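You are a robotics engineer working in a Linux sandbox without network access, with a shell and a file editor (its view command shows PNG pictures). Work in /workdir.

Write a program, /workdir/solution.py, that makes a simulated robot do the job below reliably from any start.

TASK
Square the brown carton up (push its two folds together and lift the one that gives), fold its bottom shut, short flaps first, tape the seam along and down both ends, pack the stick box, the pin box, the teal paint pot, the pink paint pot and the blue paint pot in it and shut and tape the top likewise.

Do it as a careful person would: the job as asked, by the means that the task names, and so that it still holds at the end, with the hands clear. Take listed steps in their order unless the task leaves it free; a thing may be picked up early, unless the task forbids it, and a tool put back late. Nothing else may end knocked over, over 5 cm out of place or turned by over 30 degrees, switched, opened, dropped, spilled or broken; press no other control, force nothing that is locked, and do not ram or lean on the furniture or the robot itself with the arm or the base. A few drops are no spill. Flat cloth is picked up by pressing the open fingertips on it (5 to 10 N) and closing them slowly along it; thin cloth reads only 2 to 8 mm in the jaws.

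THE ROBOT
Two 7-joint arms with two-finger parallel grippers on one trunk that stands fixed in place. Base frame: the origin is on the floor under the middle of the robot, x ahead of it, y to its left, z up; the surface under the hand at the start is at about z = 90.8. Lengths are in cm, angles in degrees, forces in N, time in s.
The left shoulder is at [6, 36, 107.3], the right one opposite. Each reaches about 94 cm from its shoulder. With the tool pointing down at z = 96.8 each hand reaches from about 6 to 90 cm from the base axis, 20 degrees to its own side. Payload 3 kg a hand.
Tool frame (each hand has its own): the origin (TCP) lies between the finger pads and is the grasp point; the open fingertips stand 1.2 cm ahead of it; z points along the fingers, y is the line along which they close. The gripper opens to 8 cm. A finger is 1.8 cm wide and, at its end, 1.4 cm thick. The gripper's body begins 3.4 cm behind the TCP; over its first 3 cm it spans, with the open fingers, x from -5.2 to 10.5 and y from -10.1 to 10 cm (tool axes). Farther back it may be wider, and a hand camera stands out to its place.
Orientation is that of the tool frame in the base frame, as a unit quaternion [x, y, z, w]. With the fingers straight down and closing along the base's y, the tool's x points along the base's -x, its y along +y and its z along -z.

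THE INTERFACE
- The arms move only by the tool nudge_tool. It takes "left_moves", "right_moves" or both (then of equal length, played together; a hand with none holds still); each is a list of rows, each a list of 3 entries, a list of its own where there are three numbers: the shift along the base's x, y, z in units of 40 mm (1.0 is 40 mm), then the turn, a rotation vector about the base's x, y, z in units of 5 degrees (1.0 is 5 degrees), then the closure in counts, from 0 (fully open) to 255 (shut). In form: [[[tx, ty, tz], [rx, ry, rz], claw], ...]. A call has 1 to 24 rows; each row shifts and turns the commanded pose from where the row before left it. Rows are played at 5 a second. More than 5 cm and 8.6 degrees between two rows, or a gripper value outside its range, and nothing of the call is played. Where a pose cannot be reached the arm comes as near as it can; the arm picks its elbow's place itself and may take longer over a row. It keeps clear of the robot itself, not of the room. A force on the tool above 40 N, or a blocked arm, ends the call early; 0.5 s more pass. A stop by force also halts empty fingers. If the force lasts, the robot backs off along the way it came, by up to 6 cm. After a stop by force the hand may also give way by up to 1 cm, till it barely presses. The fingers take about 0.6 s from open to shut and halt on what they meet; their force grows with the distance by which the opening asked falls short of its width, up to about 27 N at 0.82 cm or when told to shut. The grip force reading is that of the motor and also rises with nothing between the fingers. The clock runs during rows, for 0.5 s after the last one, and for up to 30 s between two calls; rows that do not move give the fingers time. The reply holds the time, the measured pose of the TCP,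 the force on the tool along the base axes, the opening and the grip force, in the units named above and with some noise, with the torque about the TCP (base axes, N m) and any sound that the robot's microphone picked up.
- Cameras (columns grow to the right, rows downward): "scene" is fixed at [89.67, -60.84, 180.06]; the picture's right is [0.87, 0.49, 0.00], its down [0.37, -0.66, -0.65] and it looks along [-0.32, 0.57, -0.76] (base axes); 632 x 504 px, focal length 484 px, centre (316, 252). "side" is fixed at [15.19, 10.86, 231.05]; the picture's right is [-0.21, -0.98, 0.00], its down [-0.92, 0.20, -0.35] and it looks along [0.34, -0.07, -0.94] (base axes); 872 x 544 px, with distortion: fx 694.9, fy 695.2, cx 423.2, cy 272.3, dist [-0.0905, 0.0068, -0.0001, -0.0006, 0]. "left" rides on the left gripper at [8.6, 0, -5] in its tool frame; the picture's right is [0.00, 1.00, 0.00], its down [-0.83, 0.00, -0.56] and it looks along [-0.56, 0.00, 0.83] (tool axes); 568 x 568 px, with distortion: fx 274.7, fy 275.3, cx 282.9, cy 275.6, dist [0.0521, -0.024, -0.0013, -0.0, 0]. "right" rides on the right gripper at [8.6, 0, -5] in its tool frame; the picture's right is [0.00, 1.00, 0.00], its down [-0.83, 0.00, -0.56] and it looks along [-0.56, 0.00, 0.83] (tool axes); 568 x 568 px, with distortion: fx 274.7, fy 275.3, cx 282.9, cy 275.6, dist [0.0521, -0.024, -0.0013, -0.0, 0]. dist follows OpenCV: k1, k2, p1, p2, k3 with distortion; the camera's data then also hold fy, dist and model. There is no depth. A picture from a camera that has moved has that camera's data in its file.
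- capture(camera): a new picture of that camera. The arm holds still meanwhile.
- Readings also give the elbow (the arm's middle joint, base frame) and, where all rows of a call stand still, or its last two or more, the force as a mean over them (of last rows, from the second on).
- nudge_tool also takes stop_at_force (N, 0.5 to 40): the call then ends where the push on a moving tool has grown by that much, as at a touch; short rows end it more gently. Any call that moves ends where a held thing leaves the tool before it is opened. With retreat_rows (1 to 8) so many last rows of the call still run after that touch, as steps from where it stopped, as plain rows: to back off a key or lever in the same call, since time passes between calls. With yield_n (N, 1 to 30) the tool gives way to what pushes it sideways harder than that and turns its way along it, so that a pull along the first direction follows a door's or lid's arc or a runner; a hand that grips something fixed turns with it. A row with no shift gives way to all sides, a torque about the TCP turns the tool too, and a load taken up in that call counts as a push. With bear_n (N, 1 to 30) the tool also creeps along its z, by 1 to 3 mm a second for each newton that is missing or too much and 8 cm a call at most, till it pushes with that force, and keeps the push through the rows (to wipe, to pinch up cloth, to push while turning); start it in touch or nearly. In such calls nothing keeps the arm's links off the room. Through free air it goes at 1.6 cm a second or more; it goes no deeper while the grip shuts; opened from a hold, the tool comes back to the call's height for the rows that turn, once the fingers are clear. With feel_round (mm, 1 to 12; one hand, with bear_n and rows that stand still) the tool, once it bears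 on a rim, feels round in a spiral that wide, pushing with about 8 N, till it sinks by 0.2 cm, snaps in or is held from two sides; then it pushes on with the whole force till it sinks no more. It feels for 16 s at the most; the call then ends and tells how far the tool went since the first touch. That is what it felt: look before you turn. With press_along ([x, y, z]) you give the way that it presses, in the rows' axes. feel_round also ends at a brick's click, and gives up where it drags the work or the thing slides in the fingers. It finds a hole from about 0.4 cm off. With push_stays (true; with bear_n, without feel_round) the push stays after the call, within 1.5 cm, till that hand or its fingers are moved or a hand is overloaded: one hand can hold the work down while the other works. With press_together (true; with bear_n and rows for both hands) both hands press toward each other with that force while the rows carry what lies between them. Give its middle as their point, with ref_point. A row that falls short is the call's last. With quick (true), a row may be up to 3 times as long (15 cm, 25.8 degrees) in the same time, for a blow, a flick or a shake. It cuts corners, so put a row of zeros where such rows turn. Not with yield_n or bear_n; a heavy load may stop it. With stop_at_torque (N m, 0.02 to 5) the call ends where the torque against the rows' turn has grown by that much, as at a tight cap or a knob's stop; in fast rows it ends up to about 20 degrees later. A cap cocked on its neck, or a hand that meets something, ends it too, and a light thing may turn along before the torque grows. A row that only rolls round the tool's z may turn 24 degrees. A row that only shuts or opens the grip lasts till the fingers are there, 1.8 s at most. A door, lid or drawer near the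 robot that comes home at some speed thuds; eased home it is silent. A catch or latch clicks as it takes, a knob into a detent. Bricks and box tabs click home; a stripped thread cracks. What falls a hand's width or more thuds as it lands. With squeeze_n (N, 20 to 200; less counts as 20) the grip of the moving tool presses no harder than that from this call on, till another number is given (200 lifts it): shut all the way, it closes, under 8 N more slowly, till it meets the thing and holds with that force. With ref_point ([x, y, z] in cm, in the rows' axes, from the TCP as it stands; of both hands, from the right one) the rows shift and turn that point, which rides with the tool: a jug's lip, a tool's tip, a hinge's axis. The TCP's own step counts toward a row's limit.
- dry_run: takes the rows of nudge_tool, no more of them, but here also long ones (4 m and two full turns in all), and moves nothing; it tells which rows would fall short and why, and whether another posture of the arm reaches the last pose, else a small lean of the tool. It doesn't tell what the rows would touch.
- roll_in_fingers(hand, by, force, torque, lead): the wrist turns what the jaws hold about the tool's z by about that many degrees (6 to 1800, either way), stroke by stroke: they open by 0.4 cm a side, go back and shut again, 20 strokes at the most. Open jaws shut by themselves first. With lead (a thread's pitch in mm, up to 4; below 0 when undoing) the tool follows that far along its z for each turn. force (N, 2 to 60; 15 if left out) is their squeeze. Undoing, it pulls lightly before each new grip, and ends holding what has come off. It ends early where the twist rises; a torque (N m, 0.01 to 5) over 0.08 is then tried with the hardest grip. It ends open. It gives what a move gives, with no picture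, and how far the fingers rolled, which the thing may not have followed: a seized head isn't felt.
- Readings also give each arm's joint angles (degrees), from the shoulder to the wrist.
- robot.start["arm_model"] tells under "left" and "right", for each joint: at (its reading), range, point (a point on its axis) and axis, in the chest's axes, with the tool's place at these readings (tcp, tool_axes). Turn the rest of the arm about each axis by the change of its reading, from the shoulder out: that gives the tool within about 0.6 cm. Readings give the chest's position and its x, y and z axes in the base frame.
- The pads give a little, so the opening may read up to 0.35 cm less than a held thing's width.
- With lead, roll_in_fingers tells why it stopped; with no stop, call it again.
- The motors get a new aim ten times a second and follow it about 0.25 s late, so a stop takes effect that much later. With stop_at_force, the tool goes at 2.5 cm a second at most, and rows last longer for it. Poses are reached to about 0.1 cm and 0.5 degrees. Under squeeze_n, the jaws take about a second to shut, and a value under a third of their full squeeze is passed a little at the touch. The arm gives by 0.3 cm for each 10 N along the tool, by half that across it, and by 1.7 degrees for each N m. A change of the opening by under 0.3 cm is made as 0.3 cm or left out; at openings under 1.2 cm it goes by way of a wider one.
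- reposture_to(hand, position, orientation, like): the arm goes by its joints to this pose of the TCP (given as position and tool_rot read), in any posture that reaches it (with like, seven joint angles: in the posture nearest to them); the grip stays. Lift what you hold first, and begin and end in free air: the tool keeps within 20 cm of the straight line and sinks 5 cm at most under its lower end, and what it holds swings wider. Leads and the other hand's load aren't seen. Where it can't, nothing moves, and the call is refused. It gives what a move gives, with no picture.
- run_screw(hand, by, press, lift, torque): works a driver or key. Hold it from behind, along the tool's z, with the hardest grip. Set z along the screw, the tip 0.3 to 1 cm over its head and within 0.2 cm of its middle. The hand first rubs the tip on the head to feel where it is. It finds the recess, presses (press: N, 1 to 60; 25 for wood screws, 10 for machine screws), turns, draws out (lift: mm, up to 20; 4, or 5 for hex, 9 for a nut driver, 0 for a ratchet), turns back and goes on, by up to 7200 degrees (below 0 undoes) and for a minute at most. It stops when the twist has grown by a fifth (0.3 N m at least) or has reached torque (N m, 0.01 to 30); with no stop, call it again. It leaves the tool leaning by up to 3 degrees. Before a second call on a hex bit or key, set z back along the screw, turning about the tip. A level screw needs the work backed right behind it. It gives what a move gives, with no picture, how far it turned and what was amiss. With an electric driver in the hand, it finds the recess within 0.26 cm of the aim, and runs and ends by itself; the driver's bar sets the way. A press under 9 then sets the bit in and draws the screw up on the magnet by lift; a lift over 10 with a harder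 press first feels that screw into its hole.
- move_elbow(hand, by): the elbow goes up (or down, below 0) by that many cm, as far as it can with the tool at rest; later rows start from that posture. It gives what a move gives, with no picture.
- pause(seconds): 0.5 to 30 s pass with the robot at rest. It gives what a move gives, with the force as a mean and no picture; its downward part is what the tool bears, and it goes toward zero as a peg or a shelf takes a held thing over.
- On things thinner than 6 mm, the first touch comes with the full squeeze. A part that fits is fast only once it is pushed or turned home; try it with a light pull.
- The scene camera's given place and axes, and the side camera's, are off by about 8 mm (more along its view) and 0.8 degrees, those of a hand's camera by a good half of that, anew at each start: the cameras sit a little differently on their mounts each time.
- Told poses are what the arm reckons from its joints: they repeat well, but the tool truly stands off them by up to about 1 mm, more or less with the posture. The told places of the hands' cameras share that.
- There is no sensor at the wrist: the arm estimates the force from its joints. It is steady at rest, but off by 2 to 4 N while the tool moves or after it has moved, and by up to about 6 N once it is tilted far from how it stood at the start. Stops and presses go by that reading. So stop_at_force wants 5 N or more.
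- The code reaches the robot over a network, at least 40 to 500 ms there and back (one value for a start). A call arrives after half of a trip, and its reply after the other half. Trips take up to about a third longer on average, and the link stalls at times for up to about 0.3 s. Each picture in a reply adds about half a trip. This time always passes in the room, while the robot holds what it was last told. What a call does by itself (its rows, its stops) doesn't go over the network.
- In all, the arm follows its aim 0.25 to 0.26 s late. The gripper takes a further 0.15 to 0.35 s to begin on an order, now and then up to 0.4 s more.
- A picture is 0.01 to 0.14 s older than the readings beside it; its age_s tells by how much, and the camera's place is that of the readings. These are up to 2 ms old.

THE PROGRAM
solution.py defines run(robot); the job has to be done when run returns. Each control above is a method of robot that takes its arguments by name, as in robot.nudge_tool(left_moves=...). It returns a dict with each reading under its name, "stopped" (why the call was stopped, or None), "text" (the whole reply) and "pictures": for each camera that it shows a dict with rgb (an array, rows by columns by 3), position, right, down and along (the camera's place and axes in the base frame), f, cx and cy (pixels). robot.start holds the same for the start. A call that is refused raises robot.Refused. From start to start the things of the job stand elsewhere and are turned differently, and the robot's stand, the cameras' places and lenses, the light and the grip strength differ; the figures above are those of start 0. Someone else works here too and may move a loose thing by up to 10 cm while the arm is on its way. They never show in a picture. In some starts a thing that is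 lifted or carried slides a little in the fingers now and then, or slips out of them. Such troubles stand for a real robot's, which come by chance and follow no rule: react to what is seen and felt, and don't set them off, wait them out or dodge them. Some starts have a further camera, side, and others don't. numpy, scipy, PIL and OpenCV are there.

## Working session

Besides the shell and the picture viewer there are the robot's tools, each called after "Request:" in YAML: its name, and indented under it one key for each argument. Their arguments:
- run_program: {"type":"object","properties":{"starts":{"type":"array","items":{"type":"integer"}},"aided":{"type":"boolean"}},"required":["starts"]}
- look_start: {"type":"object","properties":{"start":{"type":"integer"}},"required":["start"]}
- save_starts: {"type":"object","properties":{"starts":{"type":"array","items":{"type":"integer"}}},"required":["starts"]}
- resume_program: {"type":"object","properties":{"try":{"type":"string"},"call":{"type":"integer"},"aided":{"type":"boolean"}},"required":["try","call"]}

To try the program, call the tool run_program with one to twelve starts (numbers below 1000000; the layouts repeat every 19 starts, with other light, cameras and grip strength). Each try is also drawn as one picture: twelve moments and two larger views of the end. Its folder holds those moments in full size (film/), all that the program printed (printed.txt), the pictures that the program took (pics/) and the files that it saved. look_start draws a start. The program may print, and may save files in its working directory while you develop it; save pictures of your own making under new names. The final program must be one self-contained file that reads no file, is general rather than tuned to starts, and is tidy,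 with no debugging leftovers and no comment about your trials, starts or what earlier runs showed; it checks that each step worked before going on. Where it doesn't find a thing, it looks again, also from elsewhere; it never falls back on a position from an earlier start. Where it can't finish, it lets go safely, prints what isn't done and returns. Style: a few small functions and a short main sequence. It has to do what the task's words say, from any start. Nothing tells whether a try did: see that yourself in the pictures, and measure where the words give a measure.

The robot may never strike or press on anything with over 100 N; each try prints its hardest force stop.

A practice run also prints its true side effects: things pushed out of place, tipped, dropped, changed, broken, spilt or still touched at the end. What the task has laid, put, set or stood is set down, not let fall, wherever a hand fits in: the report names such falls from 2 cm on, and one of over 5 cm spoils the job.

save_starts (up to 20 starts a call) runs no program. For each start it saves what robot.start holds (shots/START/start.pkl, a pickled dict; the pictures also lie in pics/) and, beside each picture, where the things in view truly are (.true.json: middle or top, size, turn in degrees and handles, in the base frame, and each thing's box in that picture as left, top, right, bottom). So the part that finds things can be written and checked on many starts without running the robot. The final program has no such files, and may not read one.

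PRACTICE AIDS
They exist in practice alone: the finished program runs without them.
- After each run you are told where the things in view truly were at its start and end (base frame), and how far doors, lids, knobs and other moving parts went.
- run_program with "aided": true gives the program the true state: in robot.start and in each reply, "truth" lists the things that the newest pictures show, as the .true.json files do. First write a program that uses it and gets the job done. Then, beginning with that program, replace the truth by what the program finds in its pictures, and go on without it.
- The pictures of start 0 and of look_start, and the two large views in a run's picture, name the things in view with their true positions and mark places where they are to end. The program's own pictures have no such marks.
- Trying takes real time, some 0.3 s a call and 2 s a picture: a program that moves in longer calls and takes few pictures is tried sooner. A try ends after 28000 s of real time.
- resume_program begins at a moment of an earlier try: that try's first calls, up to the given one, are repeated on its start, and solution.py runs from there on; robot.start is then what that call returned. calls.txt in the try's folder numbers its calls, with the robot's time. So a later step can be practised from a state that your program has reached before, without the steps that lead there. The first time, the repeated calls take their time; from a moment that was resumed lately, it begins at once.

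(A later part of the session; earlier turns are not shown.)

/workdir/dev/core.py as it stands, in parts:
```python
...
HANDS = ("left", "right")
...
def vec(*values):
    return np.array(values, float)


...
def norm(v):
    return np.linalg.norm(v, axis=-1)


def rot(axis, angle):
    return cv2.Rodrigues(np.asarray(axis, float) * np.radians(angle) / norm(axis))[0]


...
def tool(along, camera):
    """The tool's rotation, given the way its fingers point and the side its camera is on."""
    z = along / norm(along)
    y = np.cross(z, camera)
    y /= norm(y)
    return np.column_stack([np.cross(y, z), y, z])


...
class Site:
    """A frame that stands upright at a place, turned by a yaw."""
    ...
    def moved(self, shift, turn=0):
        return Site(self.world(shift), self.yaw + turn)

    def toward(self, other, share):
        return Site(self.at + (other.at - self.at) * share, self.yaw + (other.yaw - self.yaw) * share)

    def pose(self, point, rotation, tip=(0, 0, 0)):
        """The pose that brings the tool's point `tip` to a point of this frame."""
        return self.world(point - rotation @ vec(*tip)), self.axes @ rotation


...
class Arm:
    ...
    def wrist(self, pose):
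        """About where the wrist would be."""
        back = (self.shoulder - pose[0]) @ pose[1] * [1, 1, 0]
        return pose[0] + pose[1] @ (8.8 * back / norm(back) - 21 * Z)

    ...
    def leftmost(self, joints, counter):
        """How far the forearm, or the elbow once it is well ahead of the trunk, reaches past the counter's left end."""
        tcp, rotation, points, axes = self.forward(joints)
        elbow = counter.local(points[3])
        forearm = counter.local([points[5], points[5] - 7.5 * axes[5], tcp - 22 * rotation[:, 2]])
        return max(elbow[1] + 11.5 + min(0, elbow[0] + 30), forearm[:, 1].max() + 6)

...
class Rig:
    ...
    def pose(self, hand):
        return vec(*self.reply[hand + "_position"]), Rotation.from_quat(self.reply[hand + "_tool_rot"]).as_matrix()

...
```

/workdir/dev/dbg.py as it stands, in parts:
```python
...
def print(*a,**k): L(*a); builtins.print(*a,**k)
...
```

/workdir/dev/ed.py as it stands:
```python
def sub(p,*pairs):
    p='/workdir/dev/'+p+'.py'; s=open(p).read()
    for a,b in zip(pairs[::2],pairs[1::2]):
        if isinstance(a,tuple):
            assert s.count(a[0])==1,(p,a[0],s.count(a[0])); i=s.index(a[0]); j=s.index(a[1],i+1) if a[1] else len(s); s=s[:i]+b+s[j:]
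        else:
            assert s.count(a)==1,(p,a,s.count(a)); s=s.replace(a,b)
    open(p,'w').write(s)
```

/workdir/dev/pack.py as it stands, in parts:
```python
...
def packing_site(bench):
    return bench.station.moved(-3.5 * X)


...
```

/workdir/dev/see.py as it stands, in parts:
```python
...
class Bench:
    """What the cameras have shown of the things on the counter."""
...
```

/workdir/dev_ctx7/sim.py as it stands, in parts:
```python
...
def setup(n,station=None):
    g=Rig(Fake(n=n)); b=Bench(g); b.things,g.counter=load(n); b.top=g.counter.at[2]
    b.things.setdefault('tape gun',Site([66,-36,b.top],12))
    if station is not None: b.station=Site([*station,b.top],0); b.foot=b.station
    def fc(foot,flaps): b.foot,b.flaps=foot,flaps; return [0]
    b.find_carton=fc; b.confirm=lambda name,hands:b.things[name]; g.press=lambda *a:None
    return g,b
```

```bash
cd /workdir && cat dev/see.py
```

```text
# ---------------------------------------------------------------- seeing

# Hue, its tolerance and the least saturation, in the plane of log(red / green) and log(blue / green).
COLOURS = {"carton": (306, 22, 0.17), "tape": (299, 14, 0.56), "tape gun": (133, 20, 0.27),
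           "stick box": (282, 17, 0.5), "pin box": (213, 19, 0.22),
           "teal paint pot": (176, 16, 0.35), "pink paint pot": (40, 25, 0.5), "blue paint pot": (110, 16, 0.3)}
COARSE, FINE = (4, 3, 2, 1, 0.4, 0.2), (1, 1, 0.4, 0.2)  # how far from an outline its edge is sought, round by round


def tints(picture):
    light = np.log(cv2.GaussianBlur(picture["rgb"].astype(np.float32), (0, 0), 0.8) + 6)
    return light[..., ::2] - light[..., 1:2]


def white_of(picture):
    """The tint of the bright surfaces in a picture."""
    usable, blue = picture["rgb"].max(-1) < 250, picture["rgb"][..., 2]
    return np.median(tints(picture)[usable & (blue >= np.percentile(blue[usable], 60))], axis=0)


class View:
    """A picture with its camera. `mount` corrects the camera's told place by a shift and a small turn."""

    def __init__(self, camera, picture, white, mount):
        self.camera, self.mount, self.tint = camera, mount, tints(picture) - white
        self.light = picture["rgb"][..., 1] / np.float32(np.percentile(picture["rgb"][..., 1], 85))
        self.at, self.axes = picture["position"], np.column_stack([picture[k] for k in ("right", "down", "along")])
        self.focal, self.centre = vec(picture["f"], picture.get("fy", picture["f"])), vec(picture["cx"], picture["cy"])
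        self.bend = picture.get("dist", np.zeros(5))

    def local(self, points, mount=None):
        shift, turn = np.split(self.mount if mount is None else mount, 2)
        seen = (points - self.at) @ self.axes
        return seen + shift + np.cross(np.radians(turn), seen)

    def pixels(self, seen):
        flat = seen[..., :2] / np.maximum(seen[..., 2:], 1)
        square, skew = np.minimum((flat ** 2).sum(-1, keepdims=True), 2.2), self.bend[3:1:-1]
        swell = 1 + self.bend[0] * square + self.bend[1] * square ** 2 + 2 * (flat @ skew)[..., None]
        return (flat * swell + skew * square) * self.focal + self.centre

    def shows(self, pixels):
        """Which pixels are in the picture and not behind the camera's own hand."""
        flat = (pixels - self.centre) / self.focal
        hidden = (flat[..., 1] > 0.78) | (flat[..., 1] > 0.26) & (abs(flat[..., 0]) > 0.3)
        return ((pixels > 3) & (pixels < vec(*self.light.shape[::-1]) - 4)).all(-1) & ~(hidden & (self.camera in HANDS))

    def likeness(self, colour):
        """A picture that is positive where this one has the colour."""
        hue, tolerance, saturation = COLOURS[colour]
        along, across = np.moveaxis(self.tint @ np.float32(rot(Z, hue)[:2, :2]), -1, 0)
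        return np.minimum(along - saturation, along - abs(across) * cos(tolerance) / sin(tolerance)).astype(np.float32)

    def blobs(self, colour, height):
        """Where the largest bright patches of a colour would lie at this height."""
        mask = cv2.morphologyEx(np.uint8((self.likeness(colour) > 0) & (self.light > 0.3 * (colour == "carton"))),
                                cv2.MORPH_OPEN, np.ones((3, 3)))
        _, _, stats, centres = cv2.connectedComponentsWithStats(mask)
        chosen = [i for i in np.argsort(-stats[1:, 4])[:3] + 1 if stats[i, 4] > 60]
        rays = np.c_[(centres[chosen] - self.centre) / self.focal, np.ones(len(chosen))] @ self.axes.T
        return [self.at + ray * (height - self.at[2]) / ray[2] for ray in rays if ray[2] < -0.3]


def sample(image, pixels):
    return cv2.remap(image, np.float32(pixels), None, cv2.INTER_LINEAR, borderMode=cv2.BORDER_REPLICATE)


def outline(view, parts):
    """Points along the visible outline of convex parts, as weights of their corners, and their outward normals."""
    corners = view.pixels(np.concatenate(parts))
    cover, unit, weights, normals, first = np.zeros_like(view.light), np.eye(len(corners)), [], [], 0
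    for part in parts:
        hull = first + cv2.convexHull(np.float32(corners[first:first + len(part)]), returnPoints=False).ravel()
        cv2.fillConvexPoly(cover, np.int32(corners[hull].round()), 1)
        first += len(part)
        for a, b in zip(hull, np.roll(hull, -1)):
            side = corners[b] - corners[a]
            n = min(int(norm(side) / 5 + 0.7), 100)
            weights += [unit[a] + (unit[b] - unit[a]) * (k + 0.5) / n for k in range(n)]
            normals += [vec(side[1], -side[0]) / max(norm(side), 1)] * n
    weights, normals = np.reshape(weights, (-1, len(corners))), np.reshape(normals, (-1, 2))
    beside = view.pixels(weights @ np.concatenate(parts)) + 2 * normals
    keep = view.shows(beside)
    keep[keep] = cover[tuple(np.int32(beside[keep].round()).T[::-1])] == 0
    return weights[keep], normals[keep]


def edge_gaps(view, likeness, parts, reach):
    """Seeks the colour's edge within `reach` of the outline; gives a function of the parts: their gaps from it in pixels."""
    weights, normals = outline(view, parts)
    if not len(weights):
        return lambda parts: []
    seen = weights @ np.concatenate(parts)
    span = 3 + int(reach * view.focal[0] / max(seen[:, 2].mean(), 10))
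    steps = np.arange(-span, span, 0.5) + 0.25
    inside = sample(likeness, view.pixels(seen)[:, None] + steps[:, None] * normals[:, None]) > 0
    offsets = np.where(inside[:, :-1] & ~inside[:, 1:], steps[:-1] + 0.25, 500)
    marks = (view.pixels(seen) * normals).sum(1) + offsets[np.arange(len(seen)), abs(offsets).argmin(1)]
    scale = np.clip(seen[:, 2] / 30, 0.3, 1)  # a pixel counts for less close up
    return lambda parts: ((view.pixels(weights @ np.concatenate(parts)) * normals).sum(1) - marks) * scale


def fit(views, colour, shape, guess, spread, reaches=COARSE):
    """Tunes the numbers of shape(numbers, view), from a guess good to about `spread`, till its outline is on the colour's edge.

    Also gives the share of the outline that is.
    """
    numbers, likenesses = vec(*guess), [view.likeness(colour) for view in views]
    for reach in reaches:
        gaps = [edge_gaps(view, likeness, shape(numbers, view), reach) for view, likeness in zip(views, likenesses)]

        def misfit(numbers):
            return np.concatenate([gap(shape(numbers, view)) for view, gap in zip(views, gaps)])
        errors = misfit(numbers)
        if len(errors) < 12:
            return numbers, 0
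        slopes = np.transpose([misfit(numbers + step / 100) - errors for step in np.diag(spread)]) * 100
        step = np.zeros(len(numbers))
        for _ in range(6):
            weighted = slopes.T / (1 + ((errors + slopes @ step) / (1 + 4 * reach)) ** 2) ** 2
            step = -np.linalg.solve(weighted @ slopes + 4 * np.eye(len(step)), weighted @ errors + 4 * (numbers - guess) / spread)
        numbers = numbers + step * spread
    return numbers, np.mean(abs(misfit(numbers)) < 2.2)


# ---------------------------------------------------------------- shapes

SIZES = {"blue paint pot": (4.8, 4.8, 4), "teal paint pot": (4.8, 4.8, 4), "pink paint pot": (4.8, 4.8, 4),
         "pin box": (8.5, 5, 3.6), "stick box": (15.5, 4.5, 2.8)}


def lattice(xs, ys, zs):
    return np.array(list(product(xs, ys, zs)), float)


def disc(x, y, radius, heights):
    return np.array([(x + radius * cos(angle), y + radius * sin(angle), z) for angle in range(0, 360, 15) for z in heights])


SHAPES = {name: [disc(0, 0, 2.4, (3, 4)) if "pot" in name else lattice((-0.5, 0.5), (-0.5, 0.5), (0, 1)) * size]
          for name, size in SIZES.items()}
SHAPES["tape gun"] = [lattice((-5.6, 6.9), (-0.8, 0.8), (1.4, 4.4)), disc(12.9, 2.85, 3.55, [5.5])]
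# The ways in which the gun can lie: its blue parts, and points on its roll.
GUN_LIES = {"face up": (SHAPES["tape gun"], disc(13, 2.7, 4.4, [5.3])[4:9]),
            "face down": ([lattice((-5.6, 5), (-0.8, 0.8), (0.8, 3.8))], disc(13, 2.7, 4.4, [5.3])[4:9] * [1, -1, 1]),
            "on edge": ([lattice((-5.3, 5), (-1.5, 1.5), (2, 3.6))], lattice((10, 12, 14), [0], [9]))}


def panels(upper, lower, corner=90):
    """The carton's walls and flaps about its middle, the seam along y; each end's (short, long) flaps are folded by angles."""
    parts = []
    for side, long in product((0, 180), (0, 1)):
        at, turn, width, height = (8.5 * vec(sin(corner), -cos(corner), 0), 0, 12, 4.95) if long else (12 * Y, corner, 8.5, 4.6)
        flap = lattice((0, 0.35), (0.35 - width, width - 0.35), (0, 8.65))
        pieces = [lattice((0, 0.35), (-width, width), (-height, height))]
        pieces += [(flap @ rot(Y, folds[long]) + height * Z) * [1, 1, end] for end, folds in ((1, upper), (-1, lower))]
        parts += [Site([0, 0, 0], side).moved(at, turn).world(piece) for piece in pieces]
    return np.array(parts)


def lying(corner):
    """The carton lying on a long wall, about the middle of that wall."""
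    return (panels((0, 0), (0, 0), corner) + [0.35 + 8.5 * sin(corner), -8.5 * cos(corner), 0]) @ rot(Y, 90)


SHAPES["carton"] = lying(2)
BLOCKS = {name: [((0, 0, 0), size)] for name, size in SIZES.items()}
BLOCKS["tape gun"] = [((1, 0, 0), (13.5, 2.4, 4.5)), ((13, 2.7, 0), (9.5, 10.4, 5.8)), ((21, -2, 0), (8, 5.5, 5.6))]
BLOCKS["carton"] = [((0, -8.5, 0), (27.2, 41, 1.3))]
OPEN_CARTON = (20.5, 25, 19.3)


def footprint(site, size):
    return site.world(lattice(*(np.linspace(-side / 2, side / 2, int(side / 2) + 2) for side in size[:2]), [0]))


def room(points, solids):
    """The least distance of the points from upright blocks, each given as (site, size)."""
    gaps = [norm(np.maximum(abs(site.local(points)) - vec(*size) * [0.5, 0.5, 1], 0)).min() for site, size in solids]
    return min(gaps, default=np.inf)


HAND_BODY = np.vstack([lattice((-2.1, 2.1), np.linspace(-10, 10, 9), (-3.4, -10.5)),
                       lattice((-5.2, 8.2, 11), (-1.7, 1.7), (-4.3, -8.2)), lattice((-5, 5), (-5, 5), (-15, -20, -26))])


def hand_points(pose, opening):
    jaw = opening / 2
    points = np.vstack([lattice((-0.9, 0.9), (-jaw - 1.4, -jaw, jaw, jaw + 1.4), [1.2]),
                        lattice((-1, 1), (-jaw - 2.2, jaw + 2.2), [-0.6]), HAND_BODY])
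    return pose[0] + points @ pose[1].T


# ---------------------------------------------------------------- the bench

def find_counter(views, top, least):
    """The counter's front left corner, where it meets the wall; that lies left of the point `least`."""
    def contrast(site, line, inward):
        steps = [0] * 10
        for view in views:
            pixels = view.pixels(view.local(site.world([line + inward, line - inward])))
            inner, outer = sample(view.light, pixels)[:, view.shows(pixels).all(0)] + 0.05
            steps += list(np.log(inner / outer))
        return np.percentile(steps, (35, 55, 75)).mean()
    front = max((Site([x, 0, top], yaw) for x in range(40, 72) for yaw in np.arange(-18, 18.1, 1.2)),
                key=lambda site: contrast(site, lattice([0], range(-50, 40, 3), [0]), X))
    return max((front.moved(y * Y) for y in front.local(least)[1] + np.arange(0, 30, 0.5)),
               key=lambda site: contrast(site, lattice(range(2, 50), [0], [0]), -0.8 * Y))


class Bench:
    """What the cameras have shown of the things on the counter."""

    def __init__(self, rig):
        self.rig, self.top, self.things, self.lie, self.fixed = rig, rig.arm["left"].shoulder[2] - 16, {}, "face up", []
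        self.sought, self.white, self.mount = None, {}, {camera: np.zeros(6) for camera in rig.reply["pictures"]}
        self.station, self.foot, self.upright, self.corner, self.flaps = None, None, False, 90, (0, 0)

    def view(self, camera):
        picture = self.rig.robot.capture(camera=camera)["pictures"][camera]
        return View(camera, picture, self.white.setdefault(camera, white_of(picture)), self.mount[camera])

    def outward(self, point, hand):
        """How far a point lies from the station to a hand's own side."""
        return (point[1] - self.station.at[1]) * SIDE[hand]

    def imagine(self, **changes):
        other = copy(self)
        vars(other).update(changes)
        return other

    def solids(self, *but):
        loose = [(site.moved(at), size) for name, site in self.things.items() if name not in but for at, size in BLOCKS[name]]
        return self.fixed + loose + ([(self.foot, OPEN_CARTON)] if self.foot else [])

    def locate(self, name, parts, views):
        """The site at which the views show these parts in a thing's colour, or None."""
        def shape(numbers, view):
            return [view.local(Site([*numbers[:2], self.top], numbers[2]).world(part)) for part in parts]
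        corners = np.concatenate(parts if name == "carton" else parts[:1])
        middle = (corners.min(0) + corners.max(0)) / 2
        seeds, points = [self.things[name]] if name in self.things else [], []
        for point in (point for view in views for point in view.blobs(name, self.top + middle[2])):
            if 35 < point[0] < 112 and abs(point[1]) < 75 and all(norm(point - other) > 2.5 for other in points):
                points.append(point)
                seeds += [Site(point, yaw).moved(-middle) for yaw in ([0] if "pot" in name else (0, 30, -30, 60, -60, 90))]
        best = None, 0.58 if self.mount["left"].any() else 0.25
        for seed in seeds:
            showing = [view for view in views if view.shows(view.pixels(view.local(seed.world(middle))))]
            if showing and best[1] < 0.72:
                best = max(best, fit(showing, name, shape, vec(*seed.at[:2], seed.yaw), vec(8, 8, 40)), key=lambda f: f[1])
        V(self,name,best)
        return None if best[0] is None else Site([*best[0][:2], self.top], 0 if "pot" in name else best[0][2])

    def locate_gun(self, views):
        """The gun's site, or None. Where its roll shows beside the handle tells which way it points and which side is up."""
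        for lie, (parts, on_roll) in GUN_LIES.items():
            handle = self.locate("tape gun", parts, views)
            for site, view in product((handle, handle.moved(0 * X, 180)) if handle else (), views):
                roll = view.pixels(view.local(site.world([on_roll])))
                if np.mean((sample(view.likeness("tape"), roll) > 0) & view.shows(roll)) > 0.5:
                    self.lie = lie
                    return site
        return None

    def find(self, name, views):
        """Notes where a thing lies, and tells whether the views show it."""
        site = self.locate_gun(views) if name == "tape gun" else self.locate(name, SHAPES[name], views)
        if site:
            self.things[name] = site
        return site is not None

    def calibrate(self, views, doubt):
        """Finds how the hands' cameras sit from views of the flat carton, and the counter's height if that is in doubt."""
        def shape(numbers, view):
            mount = numbers[4:].reshape(2, 6)[HANDS.index(view.camera)]
            return view.local(Site(numbers[:3], numbers[3]).world(SHAPES["carton"]), mount)
        flat = self.things["carton"]
        numbers, _ = fit(views, "carton", shape, np.r_[flat.at[:2], self.top, flat.yaw, np.zeros(12)],
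                         vec(5, 5, doubt, 10, *[0.4, 0.4, 0.6, 0.4, 0.4, 0.4] * 2))
        self.top = numbers[2]
        self.mount["left"][:], self.mount["right"][:] = numbers[4:].reshape(2, 6)

    def rim(self):
        """The standing carton's frame at the height where its upper long flaps begin."""
        return self.foot.moved((10.15 if self.upright else 18.6) * Z)

    def find_carton(self, foot, flaps):
        """Notes where the carton stands, how square it is and how its upper flaps are folded; gives the views."""
        def shape(numbers, view):
            middle = Site([*numbers[:2], self.rim().at[2] - 4.95], numbers[2])
            return view.local(middle.world(panels(numbers[4:], [90 * self.upright] * 2, numbers[3])))
        self.foot, views, best = foot, [self.view(hand) for hand in HANDS], (None, 0.42)
        for shift in lattice((0, -7, 7), (0, -7, 7), (0, -20, 20)):
            guess = np.r_[shift + [*foot.at[:2], foot.yaw], 90, flaps]
            for reaches in (COARSE, FINE) if best[1] < 0.6 else ():
                best = max(best, fit(views, "carton", shape, guess, vec(8, 8, 20, 4, 12, 12), reaches), key=lambda f: f[1])
        if best[0] is None:
            raise Failed("the carton doesn't stand as it should")
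        self.foot, self.corner, self.flaps = Site([*best[0][:2], self.top], best[0][2]), best[0][3], best[0][4:]
        V(self,'standing',best)
        return views

    def holds(self, name, view):
        """Whether a view shows a thing inside the open carton."""
        return any(room(point[None], [(self.foot, (17, 24, 10))]) == 0 for point in view.blobs(name, self.top + 4))

    def confirm(self, name, hands):
        """Looks at a thing again just before it is touched."""
        self.sought, before = name, self.things[name]
        parts = GUN_LIES["face down"][0] if name == "tape gun" and self.lie != "face up" else SHAPES[name]
        now = self.locate(name, parts, [self.view(hand) for hand in hands])
        if not now:
            raise Moved(f"the {name} isn't where it was")
        self.things[name] = now
        if norm(now.at - before.at) > 1.5 or "pot" not in name and abs(now.yaw - before.yaw) > 6:
            raise Moved(f"the {name} has been moved")
        return now


def rest(rig, bench, *hands):
    """Lifts the hands out of the way, to where their cameras see the carton."""
    for hand in sorted(hands or HANDS, key=lambda h: bench.outward(rig.aim[h][0], h)):
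        way = [rig.aim[hand]]
        while way[-1][0][2] < bench.top + 27:
            position, rotation = lifted(way[-1], 2)
            inward = (rig.arm[hand].shoulder - position) / 40
            way.append((position if rig.arm[hand].spans((position, rotation)) else position + inward, rotation))
        rig.opening[hand] = 8
        rig.move(**{hand: way})
        rig.ready(hand, [(bench.station.at + [-7, 18 * SIDE[hand], 38], leaning(135 * SIDE[hand], -12))])


# Each lookout is x, y (to the hand's own side, as far as the wall allows), the height, the camera's azimuth and the lean.
FIRST_LOOKOUTS = [(56, 24, 37, 180, -10), (64, 18, 35, 90, 0), (64, 16, 33, 5, 0), (56, 22, 37, 150, 0),
                  (64, 15, 13, 150, 0), (60, 22, 30, 130, 0)]
FURTHER_LOOKOUTS = [(48, 26, 38, 212, 0), (64, 27, 36, 178, -16), (70, 48, 33, 135, 0),
                    (66, 55, 33, 100, 0), (70, 42, 33, 30, 0), (66, 27, 33, -25, 0)]


def look_round(rig, bench, lookouts, hands=HANDS):
    views = []
    for x, y, z, azimuth, lean in lookouts:
        rig.move(**{h: [(vec(x, min(y * SIDE[h], 27), bench.top + z), leaning(azimuth * SIDE[h], lean))] * 3 for h in hands})
        views += [bench.view(hand) for hand in hands]
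    return views


def find_all(rig, bench, names, views, hands=HANDS, lookouts=FURTHER_LOOKOUTS):
    """Finds the named things, with further looks from other places for those that the views don't show."""
    names = [name for name in names if not any(bench.find(name, some) for some in (views, *([view] for view in views)))]
    if names and not lookouts:
        raise Failed("can't see the " + ", the ".join(names))
    if names:
        back = {hand: [rig.aim[hand]] for hand in hands}
        find_all(rig, bench, names, look_round(rig, bench, lookouts[:1], hands), hands, lookouts[1:])
        rig.move(**back)


def let_go(rig, hands=HANDS):
    rig.grip(**{hand: min(8, rig.width(hand) + 1.5) for hand in hands})
    for hand in hands:
        rig.shift(hand, -6 * rig.aim[hand][1][:, 2], step=1.5)


def keep_at(rig, bench, step, hands=HANDS):
    """Repeats a step until it tells that it is done; where something has moved, the hands let go and look anew."""
    for _ in range(24):
        try:
            if step(rig, bench):
                return
        except Moved as trouble:
            print(f"Looking again: {trouble}.")
            let_go(rig, hands)
            rest(rig, bench, *hands)
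            views = look_round(rig, bench, FURTHER_LOOKOUTS[:2], hands)
            unseen = [name for name in bench.things if not bench.find(name, views)]
            if bench.sought in unseen:
                find_all(rig, bench, [bench.sought], views, hands, FURTHER_LOOKOUTS[2:])
            rest(rig, bench, *hands)
            if bench.foot:
                bench.find_carton(bench.foot, bench.flaps)
    raise Failed("too many attempts")


def feel_counter(rig, bench):
    """The counter's height, by a touch on a bare spot between the things."""
    options = []
    for spot in bench.things["carton"].world(lattice(range(-18, 13, 2), range(-38, 24, 2), [0])):
        hand, (depth, left, _) = "left" if spot[1] > 0 else "right", rig.counter.local(spot)
        if depth > 3 and left < -18 and rig.arm[hand].spans((spot + 18 * Z, AWAY)):
            options += [(hand, (spot + 1.23 * Z, leaning(azimuth * SIDE[hand], 0))) for azimuth in (90, 135, 180)]
    if not options:
        return bench.top
    hand, pose = max(options, key=lambda o: room(hand_points(o[1], 0), bench.solids()) - abs(abs(o[1][0][1]) - 20) / 9)
    rig.opening[hand] = 0
    rig.move(**{hand: [lifted(pose, 14), lifted(pose, 6)]}, step=3)
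    if not rig.shift(hand, -4.4 * Z, step=0.4, touch=8):
        rig.shift(hand, -3.2 * Z, step=0.1, touch=6)
    height = rig.pose(hand)[0][2] - 1.23
    P(rig,'felt %.2f (%.2f) at %s'%(height,bench.top,pose[0].round()))
    rig.move(**{hand: [lifted(pose, 16)]}, step=3)
    return height if abs(height - bench.top) < 1.1 else bench.top


def survey(rig, bench):
    """Finds the counter and all that is on it."""
    overviews = [View(camera, picture, white_of(picture), np.zeros(6)) for camera, picture in rig.reply["pictures"].items()]
    sites = [bench.locate("carton", SHAPES["carton"], [view]) for view in overviews if view.camera not in HANDS]
    if min((abs(site.world(-8.5 * Y)[1]) for site in sites if site), default=0) > 38:
        raise Failed("the carton lies too far to one side for both hands")
    views = look_round(rig, bench, FIRST_LOOKOUTS)
    find_all(rig, bench, ["carton"], views[:4])
    bench.calibrate(views, 3)
    find_all(rig, bench, SHAPES, views)
    rig.counter = find_counter(views, bench.top, max((site.at for site in bench.things.values()), key=Y.dot) + 3 * Y)
    bench.top = feel_counter(rig, bench)
    bench.calibrate(views, 0.02)
    for name in SHAPES:
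        bench.things[name].at[2] = bench.top
        bench.find(name, views)
    settle(rig, bench)


def settle(rig, bench):
    """Notes the room that the wall and the instruction card take, and picks the station where the carton is to stand."""
    middle = rig.counter.local(bench.things["carton"].world(-8.5 * Y))[1]
    ground = rig.counter.local(np.concatenate([footprint(*solid) for solid in bench.solids("tape gun")]))
    free_depth = max(38, ground[abs(ground[:, 1] - middle) < 33, 0].max() + 4)
    card, wall = rig.counter.moved([free_depth + 15, middle, 0]), rig.counter.moved([20, 10.5, 0])
    bench.fixed = [(card, (30, 48, 20)), (wall, (100, 20, 100))]
    y = np.clip(bench.things["tape gun"].at[1] + 34, -4, 4)
    edge = rig.counter.world((y - rig.counter.at[1]) * Y)[0]
    bench.station = Site([np.clip(edge + 11, 66, 68), y, bench.top], 0)
```

```bash
cd /workdir && cat dev/sim.py dev/grid.py dev/plan.py dev/dbg.py dev/t_all.py dev/mk.sh dev/py.sh dev/final.py dev/sum.py
```

```text
# offline kinematic run of the steps for the layouts in db.pkl
import sys,time; sys.path[:0]=['/workdir','/workdir/dev']
import solution as S
from solution import *
from fake import Fake, why
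from plot import load, plot, sheet, DB
np.set_printoptions(precision=1,suppress=True,linewidth=200)
S.P=lambda g,tag='':None; S.G=lambda g:None; S.I=lambda *a:None
def setup(n,station=None):
    g=Rig(Fake(n=n)); b=Bench(g); b.things,g.counter=load(n); b.top=g.counter.at[2]
    b.things.setdefault('tape gun',Site([66,-36,b.top],12))
    if station is not None: b.station=Site([*station,b.top],0); b.foot=b.station
    def fc(foot,flaps): b.foot,b.flaps=foot,flaps; return [0]
    b.find_carton=fc; b.confirm=lambda name,hands:b.things[name]; g.press=lambda *a:None
    return g,b
from sim import *
S.taped_share=lambda *a:1; S.fit=lambda v,c,s,guess,*a:(guess,1); Bench.view=lambda s,c:None
def go(n,x,y,up,dz=0):
    g,b=setup(n,(x,y)); b.top+=dz; b.station.at[2]+=dz; b.upright=up; b.flaps=(0,-9*up); g.width=lambda h:2.2 if st is tape_seam else .35; out=''
    steps=[(fold_short_flaps,),(turn_carton,b.station.moved(0*Z,80)),(fold_long_flaps,),(tape_seam,)]+[(turn_over,),(turn_carton,Site([max(62,x-4),y,b.top],0),35)]*(not up)
    for st,*a in steps:
        g.robot.log=[]
        try: st(g,b,*a)
        except Failed as e: out+=' | %s %s %s'%(st.__name__,e,[f.lineno for f in traceback.extract_tb(e.__traceback__)][1:3]); break
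        L=g.robot.log; out+=' | %3.0f %2.0f %2.0f'%(max(g.arm[h].leftmost(q,g.counter) for h,q in L if h=='left'),*[min(q[3] for h,q in L if h==k) for k in HANDS])
    print(n,x,y,up,'%.1f'%b.top,out,flush=True)
if __name__=='__main__':
  for a in eval(sys.argv[1]): go(*a)
from sim import *
def jitter(g,b,n):
    if n<100: return
    r=np.random.default_rng(n)
    for _ in range(200):
        k=list(SIZES)[r.integers(5)]; s=Site(b.things[k].at+rot(Z,r.uniform(0,360))@X*r.uniform(4,10),b.things[k].yaw+r.uniform(-20,20)); f=footprint(s,SIZES[k]); c=g.counter.local(f)
        if room(f,b.solids(k))>1 and c[:,0].min()>2 and c[:,1].max()<-2 and norm(s.at[:2]-[6,36*np.sign(s.at[1])])<90: b.things[k]=s; return
def go(n):
    seed=n//100; g,b=setup(n%100); jitter(g,b,n); t0=time.time(); log=[]
    S.D=lambda what,e,plan:log.append('%s%s/%s(%d,%d%s)%s'%('' if what=='pack' else '*',e.name[:4],e.hand[0],*plan[0][:2],'' if plan[0][2] else ',s',''.join('>%d,%d'%tuple(s.at[:2]-e.site.at[:2]) for s in plan[1:])))
    S.settle(g,b); b.holds=lambda *a:True; b.view=lambda h:None
    im0=None; g.robot.log=[]; g.width=lambda h:4.7
    try:
        rest(g,b); busy=busy_points(b,flat_site(g,b))
        for i in range(9):
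            if make_room(g,b): break
        im0=plot(b.things,g.counter,n,[(busy[busy[:,2]<b.top+4.7],(0,0,0))]); log.append('||')
        del b.things['carton']; b.foot=packing_site(b); b.upright=True
        for i in range(12):
            if pack_one(g,b): break
        else: log.append('LOOP')
    except Failed as e: log.append('FAILED %s %s'%(e,[(f.name,f.lineno) for f in traceback.extract_tb(e.__traceback__)][1:4]))
    if n<100 or time.time()-t0>60 or log[-1][:4] in('FAIL','LOOP'): print(n,*log,'sway %.0f'%max(g.arm[h].leftmost(q,g.counter) for h,q in g.robot.log if h=='left'),'%.0fs'%(time.time()-t0),flush=True)
    return plot(b.things,g.counter,n) if log[-1][:4] in('FAIL','LOOP') else None
if __name__=='__main__':
    from multiprocessing import Pool
    with Pool(2) as p: ims=[i for i in p.map(go,eval(sys.argv[1]) if len(sys.argv)>1 else list(DB),1) if i is not None]
    if ims: sheet(ims)

# ---- debugging aids
import traceback,builtins
def L(*a,**k): builtins.print(*a,file=open('log.txt','a'),flush=True)
def print(*a,**k): L(*a); builtins.print(*a,**k)
def T_(g,n): return ([t for t in g.reply.get('truth',[]) if t['name']==n]+[None])[0]
def P(g,tag=''):
    r=g.reply; T=r.get('truth',[])
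    L(tag,r['time'],' '.join('%s=%.0f'%(''.join(w[0] for w in t['name'].split()[2:]),t['now']) for t in sorted(T,key=lambda t:t['name'].split()[::-1]) if 'now' in t and 2.5<abs(t['now']) and abs(t['now']-90)>2 and ('flap' in t['name'] or 'right wall' in t['name'])),*[(*t['centre'],t['yaw'],t['tilt']) for t in T if t['name']=='brown carton'],r['left_contact_force'],r['right_contact_force'],r['left_gripper_width'],r['right_gripper_width'],r.get('heard') or '',*[h[0]+str((g.pose(h)[0]-g.aim[h][0]).round(2).tolist()) for h in HANDS if norm(g.pose(h)[0]-g.aim[h][0])>.55])
def show(g,h,tag=''):
    r=g.reply; L(tag,h[0],'p',r[h+'_position'],'aim',g.aim[h][0].round(2),'T',r[h+'_torque'],'q',[int(a) for a in r[h+'_joint angles']])
def snap(g,c): return g.robot.capture(camera=c)['pictures'][c]
def run(robot):
    np.set_printoptions(suppress=True); g=Rig(Spy(robot))
    for h in HANDS: g.opening[h]=0 if g.reply[h+'_gripper_force']>5 else min(8,g.width(h))
    try: main(g)
    except (Failed,robot.Refused) as e:
        print('FAILED',g.reply['time'],e,[(f.name,f.lineno) for f in traceback.extract_tb(e.__traceback__)][2:7]); snap(g,'scene'); P(g); show(g,'left'); show(g,'right')
def G(g):
    t=T_(g,'blue tape gun'); p,R=g.pose('right')
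    if t: L('      gun',(GUN_GRIP@R.T@(t['centre']-p)+GUN_HOLD-[9.33,1.72,0]).round(2),'tool',(R.T@(t['centre']-p)).round(1),t['centre'],t['tilt'],g.force('right'))
def I(g,n,foot):
    t=T_(g,n)
    if t: L('      ',n,foot.local(t['centre']).round(1),t['yaw'],t['tilt'])
QUIET=[0]
def V(b,name,best):
    if best[0] is None and name!='standing' or QUIET[0]: return
    T={t['name']:t for t in getattr(b.rig.robot,'seen',[])}; e=''
    if name=='standing':
        t=T.get('brown carton')
        if t: e='true %s %s %s'%((vec(*t['centre'][:2])+8.67*min((s*vec(-sin(t['yaw']),cos(t['yaw'])) for s in(1,-1)),key=lambda d:norm(t['centre'][:2]+8.67*d-best[0][:2]))).round(1),t['yaw']+90,T.get('brown carton right wall',{}).get('now'))
    else:
        t=T.get({'tape gun':'blue tape gun','carton':'brown carton'}.get(name,name))
        if t and best[0] is not None: e='err %s'%(best[0][:2]-(t['handles'][0] if 'gun' in name else t['centre'])[:2]).round(2)
    L('  see',name,None if best[0] is None else best[0].round(1),'%.2f'%best[1],e)
class Spy:
    def __init__(s,r): s.r=r; s.seen=[]
    def __getattr__(s,k): return getattr(s.r,k)
    def capture(s,**k):
        r=s.r.capture(**k); s.seen=s.seen[-200:]+list(r.get('truth',[])); return r
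import pickle,os
def SAVE(b,tag):
    tag='%s%d'%(tag,b.upright); L('==',tag,b.rig.reply['time']); f=lambda v:('S',v.at,v.yaw) if isinstance(v,Site) else {k:f(x) for k,x in v.items()} if isinstance(v,dict) else [f(x) for x in v] if isinstance(v,(list,tuple)) else v
    pickle.dump(f({**{k:v for k,v in vars(b).items() if k not in('rig','shapes')},'counter':b.rig.counter}),open(tag+'.pkl','wb'))
def LOAD(g):
    f=lambda v:Site(*v[1:]) if isinstance(v,tuple) else {k:f(x) for k,x in v.items()} if isinstance(v,dict) else [f(x) for x in v] if isinstance(v,list) else v
    b=Bench.__new__(Bench); vars(b).update(f(pickle.loads(STATE))); b.rig=g; b.lie='face up'; g.counter=b.counter; return b
def D(what,e,plan): L(' ',what,e.name,e.hand,e.site.at[:2].round(),'grip',np.round(plan[0]),*[('->',*s.at[:2].round().tolist()) for s in plan[1:]],flush=True)
def G2(g):
    t=T_(g,'blue tape gun'); p,R=g.pose('right')
    if t and t.get('handles'):
        c,h=(GUN_GRIP@R.T@(v-p)+GUN_HOLD for v in(t['centre'],t['handles'][0])); d=c-h
        L('      handle',h.round(2),'pry %.1f swivel %.1f'%(np.degrees(np.arctan2(d[1],d[0]))-10.4,np.degrees(np.arctan2(-(c[2]-2.9),c[0]-4.4))),t['tilt'],t['yaw'])
def main(g):
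    b=Bench(g)
    for _,step in STEPS: step(g,b); SAVE(b,step.__name__)
    snap(g,'scene'); print('done')
cd /workdir; cat dev/core.py dev/see.py dev/erect.py dev/steps.py dev/pack.py dev/main.py dev/dbg.py dev/t.py > solution.py; rm -f view/a.png
[ -n "$1" ] && python3 -c "print('STATE=%r'%open('$1','rb').read())" >> solution.py; true
PYTHONPATH=$PYTHONPATH:/workdir/dev:/workdir python3 "$@"
# builds the tidy solution.py without the debugging hooks
import re
H=r'(?:P|V|G|I|D|L|SAVE|show|snap)\('
out=[]
for f in 'core see erect steps pack main'.split():
    lines=[re.sub(r'; '+H+'.*$','',l) for l in open(f'/workdir/dev/{f}.py').read().split('\n') if not re.match(r'\s*'+H,l)]
    out.append('\n'.join(lines).strip('\n'))
s='\n\n\n'.join(out)+'\n'
assert not re.search(r'(?<![\w.])'+H,s); compile(s,'s','exec'); open('/workdir/solution.py','w').write(s)
print(s.count('\n'),'lines, longest',max(map(len,s.split('\n'))))
# compact summary of logs: sum.py NNN
import sys,glob,re
import numpy as np
for d in sorted(glob.glob(f'/workdir/runs/{sys.argv[1]}*')):
    T=open(d+'/log.txt').read().split('\n'); rips=[]; err={}; sq=[]; ev=[]; fmax=0; sh=[]; gf=0; st=[0]
    for l in T:
        m=re.match(r'\s+(\d+) ([\d.]+)$',l)
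        if m: rips.append(m[1]); gf=m[2]
        m=re.match(r'\s+see (.*?) \[(.*?)\] ([\d.]+) (err|true) \[(.*?)\] ?(\S*) ?(\S*)',l)
        if m:
            a=np.array(m[2].split(),float); e=np.array(m[5].split(),float)
            if m[4]=='true':
                st.append(abs(a[:2]-e).max()); sh.append(float(m[3]))
                if m[7] not in('None',''): sq.append(float(m[7]))
            elif 'survey0' in ev: err[m[1][:4]]=max(err.get(m[1][:4],0),round(float(abs(e).max()),1))
        if l.startswith('=='): ev.append(l.split()[1])
        if re.match(r'FAILED|caught',l): print('    ',l[:170])
        for f in re.findall(r'\[(-?[\d.]+), (-?[\d.]+), (-?[\d.]+)\]',l) if not l.startswith((' l',' r','      ')) else []:
            if np.linalg.norm(np.array(f,float))>21: print('     force',l[:140])
    print(d.split('/')[-1],ev[-1:], 'rips',''.join(rips),'grip',gf,'err',{k:v for k,v in err.items() if v>.45},'carton %.1f share %.2f'%(max(st),min(sh or [0])),'corner',min(sq or [0]),max(sq or [0]),'tape',min([float(l[6:].split()[0]) for l in T if l.startswith('tape [')] or [0]),'parks',sum(l.startswith('  park') for l in T))
```

```bash
cd /workdir && cat runs/080_start123/printed.txt | tail -5; tail -12 runs/080_start123/log.txt | cut -c1-250; ls runs/080_start123 runs/080_start50 runs/080_start114
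```

```text
FAILED 217.4 the right hand can't reach [ 67.  -5. 117.] [('fold_shut', 1409), ('turn_carton', 840), ('ready_both', 248), ('ready', 260)]
square 130.1  (71.5, 6.4, 91.8, -87.0, 0) [-1.6, 3.4, -1.1] [-2.0, -2.4, 11.4] 0.0 7.97  r[0.06, -0.05, 0.67]
tube [71.4  6.4  3.  91.2] 0.66 [71.47649065  6.         91.66340962] 138.3  (71.5, 6.4, 91.8, -87.0, 0) [0.7, 1.0, 1.1] [0.3, -0.9, 11.7] 0.0 7.99  r[0.07, 0.08, 0.65]
pinched 153.8  (71.5, 6.7, 91.8, -87.0, 0) [0.6, 1.7, 2.2] [-1.9, 2.4, 0.2] 0.32 0.32 
  see standing [67.6  4.   0.6 89.   0.8  0.8] 0.78 true [67.5  4.3] 1.0 89.2
== erect0 182.2
creased 198.7 lbf=129 rbf=130 (58.8, 4.2, 105.3, -89.0, 90) [0.6, -1.8, 3.0] [-0.9, 2.4, 4.1] 7.99 7.99 
  see standing [67.7  4.1  0.5 88.7 71.   1.2] 0.84 true [67.5  4.5] 1.0 88.6
== creased0 215.0
FAILED 217.4 the right hand can't reach [ 67.  -5. 117.] [('fold_shut', 1409), ('turn_carton', 840), ('ready_both', 248), ('ready', 260)]
 217.4 lbf=67 rbf=68 (58.8, 4.3, 105.3, -89.0, 90) [1.1, -0.4, -0.9] [-1.0, 0.6, 0.4] 7.99 7.99 
 l p [76.28, 13.64, 125.28] aim [ 76.25  13.67 125.26] T [-0.11, -0.06, -0.18] q [6, 31, 0, 56, 44, 86, -83]
 r p [60.74, -13.99, 129.68] aim [ 60.74 -14.   129.66] T [-0.13, -0.17, -0.11] q [21, 0, -1, 88, 5, 80, -25]
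runs/080_start114:
calls.txt
creased0.pkl
erect0.pkl
film
film.png
fold_shut0.pkl
log.txt
over1.pkl
pics
printed.txt
solution.py
survey0.pkl
tape_seam0.pkl
turn_upright1.pkl
turned0.pkl

runs/080_start123:
calls.txt
creased0.pkl
erect0.pkl
film
film.png
log.txt
pics
printed.txt
solution.py
survey0.pkl

runs/080_start50:
calls.txt
creased0.pkl
creased1.pkl
erect0.pkl
film
film.png
fold_shut0.pkl
fold_shut1.pkl
log.txt
over1.pkl
pack1.pkl
pics
printed.txt
solution.py
survey0.pkl
tape_seam0.pkl
tape_seam1.pkl
turn_upright1.pkl
turned0.pkl
turned1.pkl
```

```bash
cd /workdir && cat dev/fake.py; cat > /tmp/m.py <<'E'
from sim import *
g,b=setup(9,(67.5,4))
def pinches(foot,goal,share,bend,lift,lean,y,up,flare=0,llean=-45,ly=9.5):
    rim = foot.toward(goal, share).moved((10.15 if up else 18.6)*Z)
    grips = rot(X, llean) @ tool(-Z, Y), rot(X, lean) @ tool(-Z, -Y)
    return [rim.pose(vec(8.67 * side, yy, lift) + rot(Y, bend * side) @ (7 * Z), rot(Y, bend * side) @ grip) for side, yy, grip in zip((1, -1), (ly, y), grips)]
print(b.top, g.arm['right'].shoulder)
for x,y in product((66,68),(-4,0,4)):
  for lean,yy in ((-15,-1),(-10,-1),(-10,-2),(-15,-3),(-6,-1)):
    foot=Site([x,y,b.top],0); goal=Site([x,y,b.top],80)
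    way=[pinches(foot,goal,0,0,8,lean,yy,0)]+[pinches(foot,goal,k,0,0,lean,yy,0) for k in np.linspace(0,1,5)]+[pinches(foot,goal,1,0,7,lean,yy,0)]
    print(x,y,lean,yy,np.array([[norm(g.arm[h].wrist(p[i])-g.arm[h].shoulder) for p in way] for i,h in enumerate(HANDS)]).ravel())
E
sh dev/py.sh /tmp/m.py
```

```text
# offline kinematic stand-in for the robot: python3 dev/fake.py "ql" "qr"
import sys,pickle,numpy as np
sys.path.insert(0,'/workdir'); import solution as S
from scipy.spatial.transform import Rotation as R
class Fake:
    class Refused(Exception): pass
    def __init__(s,q=None,n=6):
        st=pickle.load(open(f'/workdir/shots/{n}/start.pkl','rb')); s.st=st
        s.arm={h:S.Arm(st['arm_model'][h],st['chest position']) for h in S.HANDS}
        s.q={h:np.array(st['arm_model'][h]['at'],float) for h in S.HANDS}; s.q.update(q or {}); s.t=0; s.log=[]
        s.p={h:s.arm[h].forward(s.q[h])[:2] for h in S.HANDS}; s.start=s.rep()
    def rep(s,why=None):
        r=dict(s.st); r['stopped']=why; r['heard']='rip'; r['time']=round(s.t)
        for h in S.HANDS: r[h+'_position']=s.p[h][0].round(2); r[h+'_tool_rot']=R.from_matrix(s.p[h][1]).as_quat(); r[h+'_joint angles']=s.q[h]
        return r
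    def nudge_tool(s,**k):
        for h in S.HANDS:
            for a,b,c in k.get(h+'_moves',[]):
                s.p[h]=(s.p[h][0]+np.array(a)*4,R.from_rotvec(np.array(b)*5,degrees=True).as_matrix()@s.p[h][1]); s.t+=.2; s.st[h+'_gripper_width']=8*(1-c/255)+(.8 if c<255 else .35)
                q=s.arm[h].inverse(s.q[h],s.p[h])
                if q is None: return s.rep(h+' out of reach')
                s.q[h]=q; s.log.append((h,q))
        return s.rep()
    def reposture_to(s,hand,position,orientation,like):
        s.q[hand]=np.array(like); s.p[hand]=(np.array(position),R.from_quat(orientation).as_matrix()); s.log.append((hand,s.q[hand])); return s.rep()
    def capture(s,camera): return s.st
def P(g,tag=''): print(tag,g.robot.q['left'].astype(int),g.robot.q['right'].astype(int),'sway %.1f'%g.arm['left'].leftmost(g.robot.q['left']))
S.P=P
if __name__=='__main__': S.run(Fake({h:np.array(eval(a),float) for h,a in zip(S.HANDS,sys.argv[1:])}))
def why(h,way,every=1,elbows=(0,)):
    a=Fake().arm[h]; seen=[]
    for e in elbows:
      for f in (0,-100,100):
        for w in (-45,-150,60):
            q=a.inverse(S.vec(20,10,e,100,f,70,w),way[0],e)
            if q is None or any(abs(q-s).max()<5 for s in seen): continue
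            seen.append(q); print('seed',e,f,w,q.astype(int))
            for i in range(1,len(way)):
                t=a.follow(q,way[i-1:i+1])
                if t is None: print('   fails at',i,q.astype(int)); break
                q=t[-1]
                if i%every==0 or i==len(way)-1: P_=a.forward(q)[2]; print('  ',i,q.astype(int),'elbow',P_[3].astype(int),'wrist',P_[5].astype(int))
90.3 [  6.  -36.  107.3]
66 -4 -15 -1 [68.4 65.5 57.1 49.9 45.  43.5 46.8 66.3 62.  59.3 57.4 56.7 57.4 61. ]
66 -4 -10 -1 [68.4 65.5 57.1 49.9 45.  43.5 46.8 65.4 61.1 59.  57.9 58.  59.1 62.7]
66 -4 -10 -2 [68.4 65.5 57.1 49.9 45.  43.5 46.8 64.9 60.6 58.9 58.1 58.5 59.9 63.4]
66 -4 -15 -3 [68.4 65.5 57.1 49.9 45.  43.5 46.8 65.3 61.  58.8 57.7 57.7 58.9 62.4]
66 -4 -6 -1 [68.4 65.5 57.1 49.9 45.  43.5 46.8 64.7 60.3 58.8 58.4 58.9 60.5 64.1]
66 0 -15 -1 [67.8 64.8 56.3 48.8 43.5 41.5 44.9 68.3 64.2 61.3 59.3 58.5 59.  62.5]
66 0 -10 -1 [67.8 64.8 56.3 48.8 43.5 41.5 44.9 67.3 63.2 61.  59.7 59.6 60.6 64.2]
66 0 -10 -2 [67.8 64.8 56.3 48.8 43.5 41.5 44.9 66.8 62.6 60.8 59.8 60.1 61.4 64.8]
66 0 -15 -3 [67.8 64.8 56.3 48.8 43.5 41.5 44.9 67.3 63.1 60.8 59.5 59.4 60.4 63.9]
66 0 -6 -1 [67.8 64.8 56.3 48.8 43.5 41.5 44.9 66.5 62.3 60.7 60.1 60.5 61.9 65.5]
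66 4 -15 -1 [67.4 64.3 55.8 48.1 42.3 39.8 43.3 70.5 66.5 63.5 61.4 60.4 60.8 64.2]
66 4 -10 -1 [67.4 64.3 55.8 48.1 42.3 39.8 43.3 69.4 65.4 63.1 61.7 61.4 62.3 65.8]
66 4 -10 -2 [67.4 64.3 55.8 48.1 42.3 39.8 43.3 68.9 64.8 62.8 61.8 61.9 63.  66.4]
66 4 -15 -3 [67.4 64.3 55.8 48.1 42.3 39.8 43.3 69.4 65.3 63.  61.5 61.2 62.1 65.5]
66 4 -6 -1 [67.4 64.3 55.8 48.1 42.3 39.8 43.3 68.6 64.5 62.7 62.  62.3 63.6 67.1]
68 -4 -15 -1 [70.2 67.3 58.9 51.6 46.7 45.  48.2 67.6 63.5 60.7 58.9 58.3 59.1 62.6]
68 -4 -10 -1 [70.2 67.3 58.9 51.6 46.7 45.  48.2 66.7 62.5 60.5 59.4 59.5 60.8 64.3]
68 -4 -10 -2 [70.2 67.3 58.9 51.6 46.7 45.  48.2 66.3 62.1 60.3 59.6 60.  61.5 65. ]
68 -4 -15 -3 [70.2 67.3 58.9 51.6 46.7 45.  48.2 66.6 62.4 60.3 59.2 59.3 60.6 64. ]
68 -4 -6 -1 [70.2 67.3 58.9 51.6 46.7 45.  48.2 66.  61.8 60.3 59.9 60.5 62.1 65.7]
68 0 -15 -1 [69.6 66.6 58.1 50.6 45.3 43.1 46.4 69.6 65.6 62.7 60.8 60.  60.6 64. ]
68 0 -10 -1 [69.6 66.6 58.1 50.6 45.3 43.1 46.4 68.7 64.6 62.4 61.2 61.1 62.2 65.7]
68 0 -10 -2 [69.6 66.6 58.1 50.6 45.3 43.1 46.4 68.2 64.  62.2 61.3 61.6 63.  66.4]
68 0 -15 -3 [69.6 66.6 58.1 50.6 45.3 43.1 46.4 68.6 64.5 62.2 61.  60.9 62.  65.4]
68 0 -6 -1 [69.6 66.6 58.1 50.6 45.3 43.1 46.4 67.9 63.7 62.2 61.6 62.1 63.6 67. ]
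68 4 -15 -1 [69.2 66.2 57.6 49.9 44.1 41.4 44.8 71.8 67.9 64.9 62.8 61.9 62.3 65.7]
68 4 -10 -1 [69.2 66.2 57.6 49.9 44.1 41.4 44.8 70.7 66.8 64.5 63.2 62.9 63.9 67.3]
68 4 -10 -2 [69.2 66.2 57.6 49.9 44.1 41.4 44.8 70.2 66.2 64.3 63.2 63.4 64.6 67.9]
68 4 -15 -3 [69.2 66.2 57.6 49.9 44.1 41.4 44.8 70.7 66.7 64.3 62.9 62.7 63.7 67. ]
68 4 -6 -1 [69.2 66.2 57.6 49.9 44.1 41.4 44.8 69.9 65.9 64.2 63.4 63.8 65.2 68.5]
```

```bash
cd /workdir && cat > /tmp/e.py <<'E'
from ed import sub
sub('steps',"zip((1, -1), (9.5, -1), grips)","zip((1, -1), (9.5, -1 - lift / 2), grips)")
E
sh dev/py.sh /tmp/e.py; sh dev/mk.sh
cat > dev/grid.py <<'E'
from sim import *
S.taped_share=lambda *a:1; S.fit=lambda v,c,s,guess,*a:(guess,1); Bench.view=lambda s,c:None; S.L=lambda *a,**k:None; S.G2=lambda g:None; S.SAVE=lambda *a:None
def go(a):
    n,x,y,up,dz,yaw=a
    g,b=setup(n,(x,y)); b.top=91.3+dz; b.station.at[2]=b.top; b.upright=up; b.flaps=(0,-9*up); g.width=lambda h:2.2 if st is tape_seam else .35; out=''
    def fc(foot,flaps): b.foot,b.flaps=Site(foot.at+[1,np.sign(y)*.7,0],foot.yaw+yaw) if foot is not b.foot else foot,flaps; return [0]
    b.find_carton=fc; b.foot=None; fc(packing_site(b) if up else b.station,b.flaps)
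    steps=[(fold_short_flaps,),(turn_carton,b.station.moved(0*Z,80)),(fold_long_flaps,),(tape_seam,)]+[(turn_over,),(turn_carton,packing_site(b),35)]*(not up)
    for st,*a in steps:
        g.robot.log=[]
        try: st(g,b,*a)
        except Failed as e: out+=' | %s %s %s'%(st.__name__,e,[f.lineno for f in traceback.extract_tb(e.__traceback__)][1:5]); break
        L=g.robot.log; out+=' | %3.0f %2.0f %2.0f'%(max(g.arm[h].leftmost(q,g.counter) for h,q in L if h=='left'),*[min(q[3] for h,q in L if h==k) for k in HANDS])
    print(n,x,y,up,dz,yaw,out,flush=True)
if __name__=='__main__':
  from multiprocessing import Pool
  with Pool(2) as p: p.map(go,eval(sys.argv[1]),1)
E
sed -i "s/r\['heard'\]='rip'/r['heard']='rip rip'/" dev/fake.py
nproc; time sh dev/py.sh dev/grid.py "[(9,x,y,up,dz,yaw) for x in (68,) for y in (-4,4) for up in (0,1) for dz,yaw in ((1,3),(1,-3))]"
```

```text
2
9 68 -4 0 1 -3  | -20 62 77 | turn_carton the left hand can't reach [ 60.   6. 118.] [840, 248, 260]
9 68 -4 0 1 3  | -21 73 66 | -21 46 70 | -21 40 91 | -19 75 53 | -18 81 91 | -22 54 83
9 68 -4 1 1 3  | -23 86 90 | -21 77 82 | -21 66 91 | -19 83 64
9 68 -4 1 1 -3  | -22 86 91 | -21 68 82 | -22 61 91 | -19 74 67
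9 68 4 0 1 3  | -19 77 62 | -18 54 43 | -19 61 86 | -16 81 33 | -15 82 86 | -20 64 69
9 68 4 0 1 -3  | -17 66 73 | turn_carton the left hand can't reach [ 60.  14. 118.] [840, 248, 260]
9 68 4 1 1 3  | -21 91 86 | -18 82 71 | -19 78 86 | -16 87 53
9 68 4 1 1 -3  | -20 90 86 | -18 73 71 | -19 74 86 | tape_seam the right hand can't reach [ 42.  11. 107.] [1072, 1052, 644, 1038]
real	0m5.429s
user	0m8.258s
sys	0m0.086s
```

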